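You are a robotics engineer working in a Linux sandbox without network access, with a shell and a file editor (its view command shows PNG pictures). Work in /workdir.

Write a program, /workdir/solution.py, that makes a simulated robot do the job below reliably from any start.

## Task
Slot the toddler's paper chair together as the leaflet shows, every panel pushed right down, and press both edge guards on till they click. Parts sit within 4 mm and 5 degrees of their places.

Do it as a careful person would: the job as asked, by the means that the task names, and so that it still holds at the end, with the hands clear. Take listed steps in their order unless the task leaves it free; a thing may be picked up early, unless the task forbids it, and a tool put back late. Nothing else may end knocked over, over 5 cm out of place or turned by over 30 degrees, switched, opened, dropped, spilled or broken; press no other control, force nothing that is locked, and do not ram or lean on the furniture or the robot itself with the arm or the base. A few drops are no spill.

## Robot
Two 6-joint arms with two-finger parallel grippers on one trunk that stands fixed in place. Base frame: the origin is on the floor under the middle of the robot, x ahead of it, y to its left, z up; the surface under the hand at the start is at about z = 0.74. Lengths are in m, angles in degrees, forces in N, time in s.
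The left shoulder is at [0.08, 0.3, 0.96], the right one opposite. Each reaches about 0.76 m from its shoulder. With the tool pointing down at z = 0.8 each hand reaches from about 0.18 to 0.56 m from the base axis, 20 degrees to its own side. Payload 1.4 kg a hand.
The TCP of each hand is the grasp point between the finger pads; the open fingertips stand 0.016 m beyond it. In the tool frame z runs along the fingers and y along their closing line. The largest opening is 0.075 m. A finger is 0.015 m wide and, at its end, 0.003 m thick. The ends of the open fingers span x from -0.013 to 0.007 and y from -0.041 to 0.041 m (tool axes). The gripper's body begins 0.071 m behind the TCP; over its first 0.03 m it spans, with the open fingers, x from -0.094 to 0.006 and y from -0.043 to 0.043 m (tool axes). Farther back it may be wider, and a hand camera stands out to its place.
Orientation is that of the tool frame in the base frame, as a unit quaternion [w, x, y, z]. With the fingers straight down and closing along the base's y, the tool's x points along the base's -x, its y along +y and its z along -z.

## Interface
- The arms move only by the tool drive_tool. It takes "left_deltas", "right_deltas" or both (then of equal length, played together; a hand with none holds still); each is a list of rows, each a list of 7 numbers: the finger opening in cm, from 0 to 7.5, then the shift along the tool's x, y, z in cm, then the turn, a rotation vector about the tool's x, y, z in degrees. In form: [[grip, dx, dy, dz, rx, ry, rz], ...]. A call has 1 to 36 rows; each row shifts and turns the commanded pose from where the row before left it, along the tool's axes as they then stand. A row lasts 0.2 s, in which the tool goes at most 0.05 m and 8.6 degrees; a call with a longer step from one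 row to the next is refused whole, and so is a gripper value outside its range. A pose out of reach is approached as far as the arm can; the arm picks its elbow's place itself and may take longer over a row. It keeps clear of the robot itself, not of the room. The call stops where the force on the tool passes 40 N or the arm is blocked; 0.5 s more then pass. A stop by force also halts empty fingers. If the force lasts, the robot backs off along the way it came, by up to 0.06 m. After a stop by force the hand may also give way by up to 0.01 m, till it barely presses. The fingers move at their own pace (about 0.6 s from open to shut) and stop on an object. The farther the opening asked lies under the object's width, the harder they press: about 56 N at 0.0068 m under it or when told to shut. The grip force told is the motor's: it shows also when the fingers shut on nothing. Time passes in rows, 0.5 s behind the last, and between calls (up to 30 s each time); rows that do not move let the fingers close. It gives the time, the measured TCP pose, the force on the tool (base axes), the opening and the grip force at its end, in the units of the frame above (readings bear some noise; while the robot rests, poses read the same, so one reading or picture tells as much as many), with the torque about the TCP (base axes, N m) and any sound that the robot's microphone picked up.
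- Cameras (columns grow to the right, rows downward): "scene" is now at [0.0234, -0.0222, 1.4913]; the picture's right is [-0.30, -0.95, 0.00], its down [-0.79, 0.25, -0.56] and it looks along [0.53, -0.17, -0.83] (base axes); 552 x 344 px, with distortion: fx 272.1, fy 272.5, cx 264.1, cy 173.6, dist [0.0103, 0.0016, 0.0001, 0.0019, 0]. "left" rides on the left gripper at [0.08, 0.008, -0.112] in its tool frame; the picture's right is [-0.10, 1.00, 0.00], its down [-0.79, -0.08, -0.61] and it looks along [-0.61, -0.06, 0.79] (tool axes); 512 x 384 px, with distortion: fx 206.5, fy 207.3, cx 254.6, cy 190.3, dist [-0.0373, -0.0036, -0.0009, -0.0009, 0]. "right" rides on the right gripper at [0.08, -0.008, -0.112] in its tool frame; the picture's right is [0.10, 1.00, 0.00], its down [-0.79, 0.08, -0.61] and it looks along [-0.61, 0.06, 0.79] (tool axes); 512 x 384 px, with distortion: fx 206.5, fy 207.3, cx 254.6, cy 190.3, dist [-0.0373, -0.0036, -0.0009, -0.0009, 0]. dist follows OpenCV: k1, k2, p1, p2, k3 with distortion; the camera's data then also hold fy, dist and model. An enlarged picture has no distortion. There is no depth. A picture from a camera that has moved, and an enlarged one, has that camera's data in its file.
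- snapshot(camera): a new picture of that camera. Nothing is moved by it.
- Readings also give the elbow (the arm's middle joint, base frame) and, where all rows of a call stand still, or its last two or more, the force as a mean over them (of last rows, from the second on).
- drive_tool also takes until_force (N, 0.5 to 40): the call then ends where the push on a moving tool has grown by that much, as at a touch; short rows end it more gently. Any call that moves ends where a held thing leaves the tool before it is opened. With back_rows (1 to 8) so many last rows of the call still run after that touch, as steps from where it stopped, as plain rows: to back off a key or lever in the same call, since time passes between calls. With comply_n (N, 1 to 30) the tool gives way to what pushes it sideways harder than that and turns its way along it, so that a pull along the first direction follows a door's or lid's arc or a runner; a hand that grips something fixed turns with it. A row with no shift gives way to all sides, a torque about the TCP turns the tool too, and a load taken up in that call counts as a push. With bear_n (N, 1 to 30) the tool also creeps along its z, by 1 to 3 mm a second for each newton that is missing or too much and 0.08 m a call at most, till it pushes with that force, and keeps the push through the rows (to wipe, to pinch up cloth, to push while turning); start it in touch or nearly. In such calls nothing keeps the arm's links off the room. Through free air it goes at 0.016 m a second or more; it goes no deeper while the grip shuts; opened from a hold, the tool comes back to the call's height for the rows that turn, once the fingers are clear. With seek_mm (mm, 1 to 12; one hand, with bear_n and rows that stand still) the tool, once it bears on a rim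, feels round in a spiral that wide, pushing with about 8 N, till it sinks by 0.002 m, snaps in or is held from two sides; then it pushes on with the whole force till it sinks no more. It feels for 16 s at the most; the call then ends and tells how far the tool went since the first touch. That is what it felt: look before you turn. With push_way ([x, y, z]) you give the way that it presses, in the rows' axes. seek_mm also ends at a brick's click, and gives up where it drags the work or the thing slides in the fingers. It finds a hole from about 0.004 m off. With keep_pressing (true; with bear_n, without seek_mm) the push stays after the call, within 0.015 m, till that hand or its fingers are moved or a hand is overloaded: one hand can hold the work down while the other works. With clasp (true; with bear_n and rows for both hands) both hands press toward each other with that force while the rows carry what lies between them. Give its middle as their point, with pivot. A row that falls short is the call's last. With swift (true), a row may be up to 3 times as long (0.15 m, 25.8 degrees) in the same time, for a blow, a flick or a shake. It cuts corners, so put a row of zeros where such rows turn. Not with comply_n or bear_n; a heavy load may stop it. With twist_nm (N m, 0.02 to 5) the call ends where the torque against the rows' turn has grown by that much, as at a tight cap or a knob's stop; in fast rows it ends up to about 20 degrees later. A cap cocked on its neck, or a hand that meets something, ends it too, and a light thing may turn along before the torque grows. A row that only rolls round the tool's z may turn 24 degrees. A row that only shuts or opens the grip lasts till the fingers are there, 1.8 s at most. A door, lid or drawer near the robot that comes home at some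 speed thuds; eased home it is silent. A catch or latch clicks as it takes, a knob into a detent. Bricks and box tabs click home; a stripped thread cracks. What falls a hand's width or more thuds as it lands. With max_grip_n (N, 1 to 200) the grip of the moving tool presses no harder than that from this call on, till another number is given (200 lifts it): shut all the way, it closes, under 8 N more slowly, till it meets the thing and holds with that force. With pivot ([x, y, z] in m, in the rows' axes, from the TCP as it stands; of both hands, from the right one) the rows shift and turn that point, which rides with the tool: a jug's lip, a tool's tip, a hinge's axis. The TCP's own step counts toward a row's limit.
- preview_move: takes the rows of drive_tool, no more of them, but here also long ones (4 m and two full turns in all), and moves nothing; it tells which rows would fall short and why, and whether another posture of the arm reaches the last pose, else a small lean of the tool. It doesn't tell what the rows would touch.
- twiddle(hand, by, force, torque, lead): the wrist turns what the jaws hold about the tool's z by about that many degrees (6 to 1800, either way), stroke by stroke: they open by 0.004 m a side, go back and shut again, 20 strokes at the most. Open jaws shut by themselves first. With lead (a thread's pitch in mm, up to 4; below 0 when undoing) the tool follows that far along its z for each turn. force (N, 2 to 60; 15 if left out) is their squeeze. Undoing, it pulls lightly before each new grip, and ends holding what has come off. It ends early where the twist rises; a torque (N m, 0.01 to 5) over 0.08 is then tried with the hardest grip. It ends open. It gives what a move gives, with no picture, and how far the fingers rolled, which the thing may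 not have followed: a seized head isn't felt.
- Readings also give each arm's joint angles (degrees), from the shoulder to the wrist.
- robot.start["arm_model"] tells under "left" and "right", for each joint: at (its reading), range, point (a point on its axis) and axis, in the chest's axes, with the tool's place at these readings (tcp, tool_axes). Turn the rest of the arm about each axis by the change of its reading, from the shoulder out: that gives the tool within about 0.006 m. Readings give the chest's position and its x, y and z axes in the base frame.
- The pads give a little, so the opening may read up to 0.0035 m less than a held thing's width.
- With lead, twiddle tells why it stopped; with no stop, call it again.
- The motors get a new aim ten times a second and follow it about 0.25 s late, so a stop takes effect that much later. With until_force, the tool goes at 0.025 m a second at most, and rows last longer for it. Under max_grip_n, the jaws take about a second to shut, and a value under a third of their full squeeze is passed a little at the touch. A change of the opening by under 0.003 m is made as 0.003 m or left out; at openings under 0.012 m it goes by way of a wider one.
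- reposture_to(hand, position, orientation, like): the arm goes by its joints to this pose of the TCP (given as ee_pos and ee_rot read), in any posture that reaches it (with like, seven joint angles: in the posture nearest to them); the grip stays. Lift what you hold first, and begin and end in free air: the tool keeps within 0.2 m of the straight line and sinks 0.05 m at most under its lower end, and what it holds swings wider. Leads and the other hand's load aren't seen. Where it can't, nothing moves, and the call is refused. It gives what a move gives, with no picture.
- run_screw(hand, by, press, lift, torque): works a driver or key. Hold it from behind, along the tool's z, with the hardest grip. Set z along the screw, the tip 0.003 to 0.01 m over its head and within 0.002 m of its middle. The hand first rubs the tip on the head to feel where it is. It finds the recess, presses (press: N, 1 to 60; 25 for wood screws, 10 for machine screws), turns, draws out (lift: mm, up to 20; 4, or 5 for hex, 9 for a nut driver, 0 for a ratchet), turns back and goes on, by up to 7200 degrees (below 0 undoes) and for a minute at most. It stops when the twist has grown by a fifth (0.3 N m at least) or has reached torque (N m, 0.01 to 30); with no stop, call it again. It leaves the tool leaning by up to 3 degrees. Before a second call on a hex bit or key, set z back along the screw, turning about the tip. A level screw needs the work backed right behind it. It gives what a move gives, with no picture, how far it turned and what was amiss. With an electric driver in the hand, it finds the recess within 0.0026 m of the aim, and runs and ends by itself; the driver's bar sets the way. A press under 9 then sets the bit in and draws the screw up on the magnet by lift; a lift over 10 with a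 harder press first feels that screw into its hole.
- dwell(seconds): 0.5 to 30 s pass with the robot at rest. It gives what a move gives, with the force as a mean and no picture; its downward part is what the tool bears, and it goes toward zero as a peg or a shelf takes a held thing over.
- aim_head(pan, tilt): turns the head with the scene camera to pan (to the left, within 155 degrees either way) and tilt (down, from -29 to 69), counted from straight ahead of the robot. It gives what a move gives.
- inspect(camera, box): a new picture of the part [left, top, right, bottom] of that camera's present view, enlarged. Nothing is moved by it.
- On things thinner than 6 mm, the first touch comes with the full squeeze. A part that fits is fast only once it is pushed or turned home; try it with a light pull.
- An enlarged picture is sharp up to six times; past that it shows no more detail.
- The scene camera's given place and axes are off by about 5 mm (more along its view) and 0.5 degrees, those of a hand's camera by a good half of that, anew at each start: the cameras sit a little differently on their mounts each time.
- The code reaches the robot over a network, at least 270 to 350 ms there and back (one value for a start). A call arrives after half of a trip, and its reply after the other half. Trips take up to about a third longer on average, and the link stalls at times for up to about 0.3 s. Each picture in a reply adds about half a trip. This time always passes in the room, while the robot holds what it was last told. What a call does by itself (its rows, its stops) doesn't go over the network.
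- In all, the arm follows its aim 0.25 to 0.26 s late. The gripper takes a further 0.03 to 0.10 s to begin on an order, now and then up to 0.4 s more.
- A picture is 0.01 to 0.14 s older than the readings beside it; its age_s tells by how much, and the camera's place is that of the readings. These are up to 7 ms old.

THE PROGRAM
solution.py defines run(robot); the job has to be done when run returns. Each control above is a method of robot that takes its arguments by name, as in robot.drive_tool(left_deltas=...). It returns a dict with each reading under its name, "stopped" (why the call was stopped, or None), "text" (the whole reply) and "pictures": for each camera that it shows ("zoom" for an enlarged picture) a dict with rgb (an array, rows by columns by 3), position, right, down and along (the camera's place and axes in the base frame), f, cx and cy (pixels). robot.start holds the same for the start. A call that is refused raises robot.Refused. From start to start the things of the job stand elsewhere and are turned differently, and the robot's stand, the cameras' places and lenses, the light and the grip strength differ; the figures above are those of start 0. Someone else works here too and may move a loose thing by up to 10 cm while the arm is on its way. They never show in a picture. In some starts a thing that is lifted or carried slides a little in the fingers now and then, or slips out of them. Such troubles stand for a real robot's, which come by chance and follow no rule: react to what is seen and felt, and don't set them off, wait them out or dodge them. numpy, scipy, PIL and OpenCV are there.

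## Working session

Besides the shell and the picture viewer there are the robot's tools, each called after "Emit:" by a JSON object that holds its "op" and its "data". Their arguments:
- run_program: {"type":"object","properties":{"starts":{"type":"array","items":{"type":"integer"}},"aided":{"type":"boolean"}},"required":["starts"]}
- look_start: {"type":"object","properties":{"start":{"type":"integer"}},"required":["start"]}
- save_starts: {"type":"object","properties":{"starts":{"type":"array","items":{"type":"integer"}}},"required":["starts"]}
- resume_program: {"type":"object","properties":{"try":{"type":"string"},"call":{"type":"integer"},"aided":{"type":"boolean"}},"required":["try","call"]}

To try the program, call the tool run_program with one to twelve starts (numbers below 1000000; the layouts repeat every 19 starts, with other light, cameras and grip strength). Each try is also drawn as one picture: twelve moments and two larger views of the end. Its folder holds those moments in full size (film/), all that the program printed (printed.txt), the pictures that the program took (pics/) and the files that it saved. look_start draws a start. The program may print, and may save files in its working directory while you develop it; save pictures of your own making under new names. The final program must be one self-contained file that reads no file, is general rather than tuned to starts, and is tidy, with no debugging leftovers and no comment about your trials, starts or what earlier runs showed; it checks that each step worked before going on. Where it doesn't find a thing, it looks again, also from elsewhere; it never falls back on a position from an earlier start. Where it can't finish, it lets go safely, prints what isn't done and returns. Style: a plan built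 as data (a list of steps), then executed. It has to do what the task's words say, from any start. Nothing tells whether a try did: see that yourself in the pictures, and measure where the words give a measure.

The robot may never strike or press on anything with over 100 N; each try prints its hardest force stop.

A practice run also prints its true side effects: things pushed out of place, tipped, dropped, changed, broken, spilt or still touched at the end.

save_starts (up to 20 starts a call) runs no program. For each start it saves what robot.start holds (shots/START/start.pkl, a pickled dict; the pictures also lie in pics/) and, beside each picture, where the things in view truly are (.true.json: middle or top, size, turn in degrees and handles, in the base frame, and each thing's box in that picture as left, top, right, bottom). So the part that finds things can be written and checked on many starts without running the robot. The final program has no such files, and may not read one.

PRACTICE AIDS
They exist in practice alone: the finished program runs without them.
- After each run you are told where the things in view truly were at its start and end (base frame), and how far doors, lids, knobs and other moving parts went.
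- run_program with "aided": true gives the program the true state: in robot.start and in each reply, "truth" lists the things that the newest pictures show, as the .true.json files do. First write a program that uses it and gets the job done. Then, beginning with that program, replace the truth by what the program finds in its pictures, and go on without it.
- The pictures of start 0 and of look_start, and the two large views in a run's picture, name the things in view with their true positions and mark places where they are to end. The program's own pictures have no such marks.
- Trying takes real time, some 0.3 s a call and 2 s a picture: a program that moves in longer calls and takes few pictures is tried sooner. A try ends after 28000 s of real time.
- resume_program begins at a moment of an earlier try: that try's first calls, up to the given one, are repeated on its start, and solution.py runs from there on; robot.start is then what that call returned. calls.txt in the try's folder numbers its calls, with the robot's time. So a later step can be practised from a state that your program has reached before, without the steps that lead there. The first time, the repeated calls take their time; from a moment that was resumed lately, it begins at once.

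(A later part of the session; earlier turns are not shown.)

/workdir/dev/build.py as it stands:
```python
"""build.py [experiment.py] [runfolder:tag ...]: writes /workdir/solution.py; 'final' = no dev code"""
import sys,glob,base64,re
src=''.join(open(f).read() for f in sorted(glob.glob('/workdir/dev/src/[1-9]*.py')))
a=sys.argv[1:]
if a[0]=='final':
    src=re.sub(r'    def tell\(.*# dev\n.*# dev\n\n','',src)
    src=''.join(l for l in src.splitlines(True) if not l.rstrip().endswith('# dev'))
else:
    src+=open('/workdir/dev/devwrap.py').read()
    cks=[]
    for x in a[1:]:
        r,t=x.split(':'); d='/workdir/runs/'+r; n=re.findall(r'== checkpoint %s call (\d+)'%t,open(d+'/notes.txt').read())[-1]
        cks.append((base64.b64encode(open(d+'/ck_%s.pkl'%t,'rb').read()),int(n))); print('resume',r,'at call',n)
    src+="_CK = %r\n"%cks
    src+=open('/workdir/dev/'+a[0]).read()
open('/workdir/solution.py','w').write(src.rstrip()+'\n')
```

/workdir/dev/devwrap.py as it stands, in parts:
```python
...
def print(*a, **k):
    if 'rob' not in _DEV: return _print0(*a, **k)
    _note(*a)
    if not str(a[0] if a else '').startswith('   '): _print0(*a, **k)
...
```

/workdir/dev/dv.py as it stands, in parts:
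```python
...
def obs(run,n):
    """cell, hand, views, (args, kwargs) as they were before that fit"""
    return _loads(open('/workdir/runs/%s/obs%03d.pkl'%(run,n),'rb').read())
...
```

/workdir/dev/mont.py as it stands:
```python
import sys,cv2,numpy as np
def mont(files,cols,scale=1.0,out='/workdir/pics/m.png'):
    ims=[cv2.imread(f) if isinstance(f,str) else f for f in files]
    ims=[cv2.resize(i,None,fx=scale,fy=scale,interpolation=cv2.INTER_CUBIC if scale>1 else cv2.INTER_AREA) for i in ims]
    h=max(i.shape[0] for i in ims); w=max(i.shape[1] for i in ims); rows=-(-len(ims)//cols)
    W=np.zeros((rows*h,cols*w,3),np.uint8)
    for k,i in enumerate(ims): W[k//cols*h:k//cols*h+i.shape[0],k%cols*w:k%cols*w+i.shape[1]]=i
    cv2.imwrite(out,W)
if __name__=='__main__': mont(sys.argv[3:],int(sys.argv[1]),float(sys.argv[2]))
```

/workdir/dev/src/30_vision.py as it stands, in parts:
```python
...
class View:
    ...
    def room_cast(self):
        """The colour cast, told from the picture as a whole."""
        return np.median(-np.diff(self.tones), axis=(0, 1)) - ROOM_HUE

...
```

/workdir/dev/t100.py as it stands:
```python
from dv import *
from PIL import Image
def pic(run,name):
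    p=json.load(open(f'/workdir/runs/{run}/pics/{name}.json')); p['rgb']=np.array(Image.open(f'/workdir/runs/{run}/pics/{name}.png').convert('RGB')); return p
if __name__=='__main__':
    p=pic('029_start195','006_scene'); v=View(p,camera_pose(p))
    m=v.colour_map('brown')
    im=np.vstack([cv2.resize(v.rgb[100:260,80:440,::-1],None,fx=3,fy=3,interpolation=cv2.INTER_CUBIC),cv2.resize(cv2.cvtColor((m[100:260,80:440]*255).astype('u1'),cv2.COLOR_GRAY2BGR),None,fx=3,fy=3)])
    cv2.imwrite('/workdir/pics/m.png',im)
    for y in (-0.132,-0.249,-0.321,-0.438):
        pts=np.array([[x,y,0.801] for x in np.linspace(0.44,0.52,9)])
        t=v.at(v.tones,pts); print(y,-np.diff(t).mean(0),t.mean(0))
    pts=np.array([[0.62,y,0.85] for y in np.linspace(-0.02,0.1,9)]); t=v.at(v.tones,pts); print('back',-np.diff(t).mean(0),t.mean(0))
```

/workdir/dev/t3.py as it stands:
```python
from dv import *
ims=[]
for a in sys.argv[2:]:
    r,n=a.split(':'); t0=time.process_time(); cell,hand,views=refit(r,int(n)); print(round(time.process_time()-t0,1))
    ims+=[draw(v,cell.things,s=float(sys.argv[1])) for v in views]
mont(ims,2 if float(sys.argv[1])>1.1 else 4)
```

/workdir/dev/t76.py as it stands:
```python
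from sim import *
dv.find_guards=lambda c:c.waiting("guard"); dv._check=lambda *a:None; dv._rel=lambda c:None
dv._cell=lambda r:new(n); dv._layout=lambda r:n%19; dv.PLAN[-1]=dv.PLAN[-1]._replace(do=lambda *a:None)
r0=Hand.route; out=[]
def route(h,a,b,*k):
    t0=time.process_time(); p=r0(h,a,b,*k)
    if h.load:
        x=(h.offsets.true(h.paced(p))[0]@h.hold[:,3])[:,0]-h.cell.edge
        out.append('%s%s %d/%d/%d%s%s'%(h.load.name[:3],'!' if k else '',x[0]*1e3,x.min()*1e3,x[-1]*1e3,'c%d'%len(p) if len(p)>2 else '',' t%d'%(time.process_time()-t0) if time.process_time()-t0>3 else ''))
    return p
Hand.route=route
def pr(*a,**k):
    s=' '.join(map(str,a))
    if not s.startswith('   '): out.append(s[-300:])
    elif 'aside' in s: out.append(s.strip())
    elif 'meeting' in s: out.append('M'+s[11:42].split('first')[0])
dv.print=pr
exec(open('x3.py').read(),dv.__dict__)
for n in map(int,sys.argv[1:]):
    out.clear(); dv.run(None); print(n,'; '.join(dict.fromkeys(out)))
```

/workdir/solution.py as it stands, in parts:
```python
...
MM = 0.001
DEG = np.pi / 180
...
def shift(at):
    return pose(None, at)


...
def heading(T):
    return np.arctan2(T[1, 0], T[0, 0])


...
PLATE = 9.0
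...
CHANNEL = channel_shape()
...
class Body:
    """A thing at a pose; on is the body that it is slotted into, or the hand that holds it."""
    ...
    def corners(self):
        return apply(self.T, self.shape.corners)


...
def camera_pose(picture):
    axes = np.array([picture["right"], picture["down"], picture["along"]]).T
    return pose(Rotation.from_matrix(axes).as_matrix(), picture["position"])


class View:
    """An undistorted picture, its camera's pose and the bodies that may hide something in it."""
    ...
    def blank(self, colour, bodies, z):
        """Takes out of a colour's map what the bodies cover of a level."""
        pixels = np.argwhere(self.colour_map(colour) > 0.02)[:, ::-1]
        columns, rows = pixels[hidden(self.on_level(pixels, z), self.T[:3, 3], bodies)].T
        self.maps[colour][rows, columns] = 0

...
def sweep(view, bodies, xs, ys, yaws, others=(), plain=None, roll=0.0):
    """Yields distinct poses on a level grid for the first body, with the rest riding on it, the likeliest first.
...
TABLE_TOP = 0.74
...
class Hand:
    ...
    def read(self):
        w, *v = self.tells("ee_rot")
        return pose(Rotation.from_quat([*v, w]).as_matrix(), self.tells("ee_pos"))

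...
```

```bash
cd /workdir/dev; sed -n 36,58p ../runs/029_start210/notes.txt | cut -c1-170; sed -n 352,372p ../runs/029_start208/notes.txt | cut -c1-170; cat t72.py; python3 t3.py 1.2 029_start210:107
```

```text
   #### 1 rear bar
   grip left 8 -44 35 0
obs 68 l hand 0.1 2.0 -0.7 0.2 -0.1 0.2 | hold  | all 0.72/931 0.80/654 part 0.72/125 0.86/85 | fr 0.6 -0.2 
obs 72 l hand 0.2 -1.0 0.6 0.0 -0.1 -0.0 | hold  | all 0.72/826 0.81/557 part 0.71/120 0.91/66 | fr 0.0 -0.1 
obs 81 l hand -0.1 1.0 -0.2 -0.0 0.1 -0.1 | hold 0.3 0.2 0.1 -0.0 -0.1 0.0 | all 0.73/808 0.75/562 part 0.69/54 0.90/41 | fr 0.7 -0.0 
obs 84 l hand -1.9 -0.8 2.9 -0.1 0.3 -0.0 | hold 0.0 -0.2 1.6 -0.1 0.4 0.1 | all 0.82/378 0.85/873 part 0.78/54 0.90/164 | fr -1.5 0.2 
obs 91 l hand -0.6 -1.1 1.2 0.1 -0.1 0.1 | hold -0.4 0.1 -1.5 -0.1 -2.9 0.1 | all 0.78/327 0.84/768 part 0.62/56 0.93/164 | fr -0.2 0.1 
obs 96 l hand -1.4 0.0 -0.4 -0.2 -0.0 0.1 | hold -0.2 -0.3 -0.4 -0.1 -0.0 0.1 | all 0.78/338 0.84/825 part 0.67/57 0.93/162 | fr 0.2 0.1 0
   lowered 96 [-0.1  0.5 98.9  0.  -0.2 -0.3]
   lowered 76 [ 0.3  0.3 71.7 -0.5 -0.1  0.1]
   lowered 51 [ 0.7 -1.6 53.5 -0.1 -0.1 -0.2]
   lowered 48 [ 0.7 -0.8 51.6 -0.  -0.1  0.1]
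   lowered 31 [ 0.2  1.8 33.6  0.3 -0.5  0.3]
   lowered -1 [ 2.8 -0.   2.1  0.4 -0.4 -0.4]
obs 107 l hand 0.0 0.0 0.0 0.0 0.0 0.0 | hold  | all 0.37/302 0.54/884 part 0.00/0 0.00/0 | fr -5.2 4.6 
rear bar: the frame is not where it was
   found frame 0.89
   found stand 0.81
   channel [ 0.555 -0.415  0.774] 0.94/163 0.80/40
   channel [ 0.554 -0.487  0.774] 0.91/128 0.77/39
   channel [ 0.552 -0.558  0.774] 0.90/112 0.84/38
   channel [ 0.537 -0.306  0.773] 0.94/137 0.91/32
obs 119 l hand 0.0 0.0 0.0 0.0 0.0 0.0 | hold  | all 0.00/0 0.83/1346 part 0.00/0 0.00/0 | fr -0.4 -0.0
   fits [0.9  0.64 0.77 0.6 ]
   guard 0.9 [0.397 0.406 0.757] -179 [0. 0. 1.]
   fits [0.82 0.83 0.92 0.55]
   guard 0.92 [ 0.302 -0.011  0.906] 118 [ 0. -1.  0.]
   move right (0.036, array([ 0.  ,  0.94, -0.34]), np.float64(0.0)) [ 0.132 -0.12   0.34 ] 0 [-0. -0.  1.]
obs 694 r hand 1.5 6.1 -3.2 0.1 0.1 -0.0 | hold  | all 0.70/1016 0.84/442 part 0.96/82 0.92/39 | fr 0.1 -0.2 
obs 699 r hand 0.4 1.5 -0.5 -0.0 0.1 -0.2 | hold  | all 0.69/928 0.83/446 part 0.94/82 0.89/27 | fr 0.0 0.0 -
   watch left [ 12. 225. 124.] [ 27.  23.  58.  29.  47. -84.] 6.3 20
obs 708 r hand -11.1 -18.0 1.4 0.1 -0.2 -0.1 | hold 0.6 1.4 -0.8 0.5 -4.2 -0.1 | all 0.75/1436 0.84/266 part 0.94/70 0.76/49 | fr -0.0 0.0 
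obs 711 l hand 3.6 -1.3 -0.3 0.2 -0.2 -0.8 | hold  | all 0.72/438 0.87/362 part 0.52/84 0.91/46 | fr -0.2 0.0 
   guesses [0.76]
   measured 0.76 ['0.63/38', '0.67/46', '0.96/46']
guard: the right arm cannot reach there
   found frame 0.87
   found stand 0.89
   move right None [-0.115 -0.09   0.166] 60 [-0. -1.  0.]
obs 723 r hand 7.6 6.6 -7.8 -1.0 0.3 0.9 | hold -0.2 -0.4 0.4 -0.1 0.1 -0.1 | all 0.68/609 0.82/237 part 0.71/70 0.00/0 | fr 0.0 0.2 -
obs 728 r hand 0.4 -0.4 0.0 0.2 -0.2 -0.0 | hold -0.2 -0.2 0.2 -0.1 0.1 -0.1 | all 0.66/471 0.82/217 part 0.81/70 0.00/0 | fr -0.0 -0.1
   found frame 0.85
   found stand 0.89
   fits [0.9  0.65 0.77 0.61]
from dv import *
run=sys.argv[1]; a,b=map(int,sys.argv[2:4]); side=sys.argv[4]; key=sys.argv[5]
for n,name,k,r,cmd in logs(run):
    if a<=n<=b and name=='drive_tool' and r.get('truth'):
        f=[t for t in r['truth'] if 'frame' in t['name']]; s=sorted([t for t in r['truth'] if key in t['name']],key=lambda t:-t['centre'][2])[:1]
        print(n,[x[0]+str(len(y)) for x,y in k.items() if 'deltas' in x],np.array(r.get(side+'_ee_pos',[0])),r.get(side+'_contact_force'),r.get(side+'_opening'),[(t['centre'],t['yaw'],t['tilt']) for t in f+s],r.get('stopped') or '')
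the frame is not where it was
029_start210 107 0.0 0.0 0.0 0.0 0.0 0.0 [array([  0.37, 302.  ]), array([  0.54, 884.  ])]
0.6
```

View /workdir/pics/m.png

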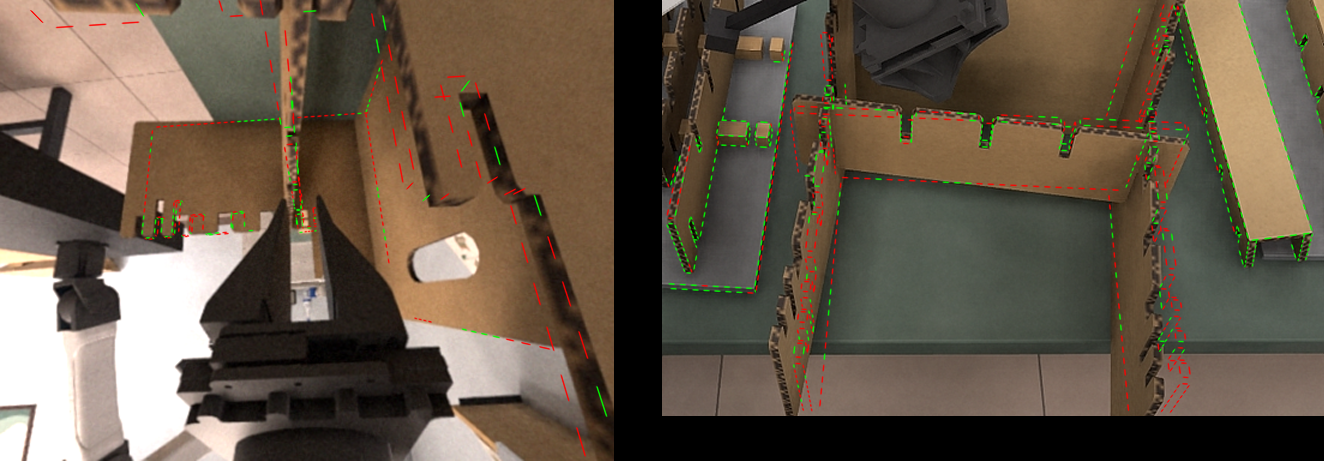

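```bash
cd /workdir/dev; python3 t72.py 029_start210 96 108 left bar | cut -c1-230; sed -n 96,108p ../runs/029_start210/calls.txt | tr '\n' ';'
```

```text
97 ['l1'] [ 0.451 -0.031  0.99 ] [1.0, -0.7, -0.2] 0.0049 [([0.413, -0.075, 0.912], -89.0, 0), ([0.454, -0.074, 0.951], -89.0, 1)] 
98 ['l1'] [ 0.452 -0.031  0.985] [2.7, -1.2, 0.1] 0.0049 [([0.413, -0.075, 0.912], -89.0, 0), ([0.455, -0.074, 0.946], -89.0, 0)] 
99 ['l2'] [ 0.452 -0.031  0.958] [1.7, -1.1, 0.1] 0.0049 [([0.413, -0.075, 0.912], -89.0, 0), ([0.455, -0.074, 0.918], -89.0, 0)] 
100 ['l2'] [ 0.451 -0.032  0.94 ] [-3.4, 1.6, -1.4] 0.0049 [([0.413, -0.075, 0.912], -89.0, 0), ([0.455, -0.073, 0.9], -89.0, 0)] 
101 ['l1'] [ 0.451 -0.032  0.938] [3.0, -0.9, 0.7] 0.0049 [([0.414, -0.076, 0.912], -89.0, 0), ([0.456, -0.072, 0.898], -89.0, 0)] 
102 ['l2'] [ 0.454 -0.032  0.919] [0.1, 0.6, 0.3] 0.0049 [([0.415, -0.075, 0.912], -89.0, 0), ([0.457, -0.074, 0.881], -89.0, 1)] 
103 ['l2'] [ 0.453 -0.035  0.888] [-2.5, 0.8, 0.4] 0.0052 [([0.415, -0.075, 0.912], -89.0, 0), ([0.457, -0.075, 0.849], -89.0, 1)] 
104 ['l1'] [ 0.454 -0.032  0.886] [0.1, -0.4, 0.1] 0.0172 [([0.406, -0.066, 0.912], -98.0, 0), ([0.448, -0.073, 0.849], -98.0, 0)] 
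105 ['l4'] [ 0.454 -0.033  0.938] [-1.2, -0.1, -0.9] 0.0172 [([0.406, -0.066, 0.912], -98.0, 0), ([0.448, -0.073, 0.849], -98.0, 0)] 
108 ['l3'] [ 0.453 -0.033  1.001] [0.0, 0.6, -0.4] 0.0172 [([0.406, -0.066, 0.912], -98.0, 0), ([0.448, -0.073, 0.849], -98.0, 0)] 
96 169.9 s inspect;97 171.8 s drive_tool;98 172.8 s drive_tool;99 174.1 s drive_tool;100 175.4 s drive_tool;101 176.7 s drive_tool;102 177.9 s drive_tool;103 179.3 s drive_tool;104 180.6 s drive_tool;105 182.3 s drive_tool;106 182.6 s snapshot;107 183.1 s inspect;108 187.1 s drive_tool;
```

```bash
cd /workdir/dev; cat t95.py; sed -n 1,60p sim.py | cut -c1-200; cat x3.py | head -30
```

```text
from sim import *
import dv
src=open('t76.py').read().split('for n in map')[0].replace('from sim import *','')
exec(src)
r1=Hand.route
def route2(h,a,b,*k):
    try: return r1(h,a,b,*k)
    except Trouble:
        if not k:
            rob=h.cell.robot; h.cell.robot=None
            open('/tmp/noway_%d.pkl'%n,'wb').write(dv._dumps((h.cell,h,a,b))); h.cell.robot=rob
            print('NOWAY',n,h.side,flush=True)
        raise
Hand.route=route2
for n in map(int,sys.argv[1:]):
    out.clear(); dv.run(None); print(n,[o for o in out if ':' in o or o=='done'],flush=True)
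"""kinematic mock, no vision"""
from dv import *
import dv
class Mock:
    class Refused(Exception): pass
    def __init__(s,n):
        s.start=pickle.load(open(f'/workdir/shots/{n}/start.pkl','rb')); s.n=n
        s.truth=json.load(open(f'/workdir/shots/{n}/pics/000_scene.true.json'))['things']
        s.r=dict(s.start,text='',stopped=None); s.clock=0; s.told=dict(left=1,right=1); s.calls=0; s.width=lambda h:0
        s.T={h:pose(Rotation.from_quat([*s.r[h+'_ee_rot'][1:],s.r[h+'_ee_rot'][0]]).as_matrix(),s.r[h+'_ee_pos']) for h in('left','right')}
    def drive_tool(s,left_deltas=(),right_deltas=(),**k):
        s.r=dict(s.r); s.clock+=.85+.2*max(len(left_deltas),len(right_deltas)); s.calls+=1
        for h,rows in(('left',left_deltas),('right',right_deltas)):
            assert len(rows)<=36
            for r in rows:
                assert np.linalg.norm(r[1:4])<=5 and np.linalg.norm(r[4:])<=8.6 and 0<=r[0]<=7.5,r
                if 'until_force' in k: s.clock+=max(0,np.linalg.norm(r[1:4])/2.5-.2)
                s.T[h]=s.T[h]@pose(np.radians(r[4:]),np.array(r[1:4])/100); s.r[h+'_opening']=r[0]/100 or (s.width(h) if s.told[h] else s.r[h+'_opening']); s.told[h]=r[0]
            q=Rotation.from_matrix(s.T[h][:3,:3]).as_quat(); s.r[h+'_ee_pos']=s.T[h][:3,3].copy(); s.r[h+'_ee_rot']=[q[3],*q[:3]]
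        return s.r
    def __getattr__(s,n): return lambda **k:s.r
def survey(c):
    if c.beyond: return
    c.wide=Body("v",None,shift([.03,0,1.49]))
    g=lambda n:[t for t in c.robot.truth if n in t['name']]
    c.frame.T=tpose(g('frame')[0],90,.74); b=dict(min(g('bar'),key=lambda t:t['centre'][1])); b['yaw']=(b['yaw']+90)%180-90
    M=tpose(b,0,.74)@shift([0,.119,0])@inverse(c.stand.T)
    for m in c.group(c.stand): m.T=M@m.T
    for t in g('channel'):
        t=dict(t); t['yaw']=(t['yaw']+90)%180-90; c.things.append(Body('channel',CHANNEL,tpose(t)@pose(X*t['tilt']*DEG*(-1 if t['centre'][1]>c.frame.T[1,3]-.3 else 1))))
    for t in g('guard'): c.things.append(Body('guard',GUARD,tpose(t,90)@pose(X*t['tilt']*DEG*np.random.default_rng(int(t['yaw'])+200).choice([-1,1])),'green'))
    c.beyond=c.unknown_ground()
    w=c.wide; p=c.robot.start['pictures']['scene']; c.wide=View(p,camera_pose(p)); c.edge=c.table_edge(); c.wide=w
def observe(c,hand,*a,**k):
    c.robot.clock+=1.5
    hand.offsets.learn(hand.joints(),hand.read(),np.diag(spread(1,.2)**2)); return []
def patch():
    Cell.wide=None
    Cell.survey=survey; Cell.observe=observe; dv.agreement=lambda *a,**k:(1,100); dv.match=lambda *a:1; dv.find_guards=lambda c:c.waiting("guard")
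def new(n):
    patch(); m=Mock(n); c=Cell(m)
    def width(h):
        T=m.T[h]; o=[b for b in c.things if b.shape not in(FRAME,STAND)]
        b=min(o,key=lambda b:clearance(T[None,None,:3,3],np.zeros(1),[b])[0]); y=abs(inverse(b.T)[:3,:3]@T[:3,1])
        return getattr(c,h).last_grip.width-.001
    m.width=width; c.open_view(); c.survey(); return c
def prefill(cell,slats=0):
    chans=sorted([b for b in cell.things if b.shape is CHANNEL],key=lambda b:-b.T[1,3])
    plan=[(cell.named(n),in_chair(x,0,109,90)) for n,x in(('rear bar',BAR_X[1]),('front bar',BAR_X[0]))]
    plan+=[(cell.named(n),in_chair(-33.5,y,119)) for n,y in zip(('right rib','middle rib','left rib'),RIB_Y)]
    plan+=[(b,in_chair(x,0,133.5,90)) for b,x in zip(chans,CHANNEL_X[::-1])]
    plan+=[(cell.named(n+' slat'),in_chair(x,0,f+10,-90)) for n,x,f in zip(('green','yellow','red'),SLAT_X,SLAT_FOOT)][:slats]
    for p,T in plan: p.T=cell.frame.T@T; p.on=cell.frame
def why(hand,T,opening,obs):
    q,room=hand.offsets.reading(T); P,j=hand.offsets.true(q); balls=hand_balls(opening); balls[balls[:,2]>-.03,3]-=.008
    links,radii=hand.arm.link_balls(j); rid=carried(P,balls)
    own=np.linalg.norm(rid[:,::3,None]-links[:,None,:7],axis=3)-balls[::3,3,None]-radii[:7]
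    o=[(b.name,k,round(c*1e3)) for b in obs for k,c in (('h',clearance(rid,balls[:,3],[b])[0]),('l',clearance(links,radii,[b])[0])) if c<.015]
    print('q',(q[0]/DEG).round(),'room',room.round(),'own',round(own.min()*1e3+10),np.unravel_index(own.argmin(),own.shape)[1:],o)
Cell.measure=lambda c,hand,*a:(observe(c,hand),1)[1]


def run(robot):
    cell=_cell(robot)
    try:
        if not _CK and not cell.beyond: cell.open_view()
        for k in range(getattr(cell,'next',0),len(PLAN)):
            print('   ####',k,PLAN[k].part)
            if not carry_out(cell,PLAN[k]):
                give_up(cell,PLAN[k:]); break
            cell.next=k+1; _check(cell,str(k))
        else: print('done')
    except Exception: print(_tb.format_exc()[-500:])
    _rel(cell)
```

```bash
cd /workdir/dev; (timeout 560 python3 t76.py 0 > /tmp/a.txt 2>&1 & timeout 560 python3 t76.py 11 > /tmp/b.txt 2>&1; wait); grep -E "watch|Error|Trace|:" /tmp/a.txt | tail -12 | cut -c1-150; tail -2 /tmp/a.txt; grep -E "watch|Error|Trace|:" /tmp/b.txt | tail -12 | cut -c1-150;  tail -2 /tmp/b.txt
```

```text
0 rea 222/166/240c8; fro 210/90/90c5; rig 251/125/166c5; mid 257/165/165c4; lef 258/147/164c6; cha 213/90/90c5; cha 211/140/140c6; cha 207/156/190c6; cha 204/190/240c8; Mleft 0 -15 [0.34 0.   1.  ] fir; gre 239/155/155c6; gre 159/159/282c7; Mleft 0 -75 [0.38 0.   1.  ] fir; yel 229/185/195c3; yel 196/183/304c6; red 237/195/195c6; red 214/214/326c3; gua 110/93/93c7; gua 94/94/95c6; gua 111/111/332c3; gua 108/108/328c3; done
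11 rea 189/100/222c9; fro 196/72/72c6; rig 236/119/150c5; mid 241/147/147c6; lef 240/126/144c4; cha 209/72/72c7; cha 211/122/122c5; cha 209/141/172c9; cha 211/150/222c8; Mleft 0 -30 [0.38 0.   1.  ] fir; gre 224/137/137c8; gre 149/149/264c5; Mleft 0 -15 [0.34 0.   0.97] fir; yel 210/87/97c8; yel 101/101/286c5; red 218/97/97c8 t3; red 105/105/308c8; gua 91/77/77c5; gua 94/94/318c3; gua 92/80/80c5; gua 97/97/305c7; done
```

```bash
cd /workdir/dev; cat > t106.py <<'E'
from dv import *
from t100 import pic
cell,hand,views,_=obs('029_start195',49)
p=pic('029_start195','006_scene'); v=View(p,camera_pose(p)@cell.head_fix); v.cast=v.room_cast(); print(v.cast)
things=[b for b in cell.things if b.shape is not CHANNEL]
probe = Body("channel", CHANNEL, shift(Z * (TABLE_TOP + PLATE * MM - CHANNEL.hull[0, 2])))
top = np.array(list(itertools.product(np.linspace(-135, 135, 10), (-15, 0, 15), [26.5]))) * MM
v.blank("brown", things, probe.corners()[:, 2].max())
xs, ys = np.arange(0.24, 0.7, 0.008), np.arange(-0.75, cell.frame.T[1, 3] - 0.1, 0.005)
for T in itertools.islice(sweep(v, [probe], xs, ys, np.arange(-45, 46, 3) * DEG, things[:], top),14): print(T[:2,3],round(heading(T)/DEG))
E
python3 t106.py; python3 build.py x3.py; python3 -c "import ast;ast.parse(open('/workdir/solution.py').read())"; cp -r src src_030; python3 -c "print([(s,s%19) for s in range(211,240)])"
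```

```text
[-0.148 -0.054]
[ 0.488 -0.25 ] 0
[ 0.48 -0.44] -21
[ 0.488 -0.32 ] 0
[ 0.48 -0.13] 6
[ 0.552 -0.25 ] 0
[ 0.544 -0.125] 3
[ 0.56  -0.315] 3
[ 0.536 -0.465] -24
[ 0.48 -0.14] -3
[ 0.48  -0.395] -39
[ 0.48  -0.435] -30
[ 0.496 -0.325] 9
[ 0.496 -0.245] -9
[ 0.488 -0.43 ] -12
[(211, 2), (212, 3), (213, 4), (214, 5), (215, 6), (216, 7), (217, 8), (218, 9), (219, 10), (220, 11), (221, 12), (222, 13), (223, 14), (224, 15), (225, 16), (226, 17), (227, 18), (228, 0), (229, 1), (230, 2), (231, 3), (232, 4), (233, 5), (234, 6), (235, 7), (236, 8), (237, 9), (238, 10), (239, 11)]
```

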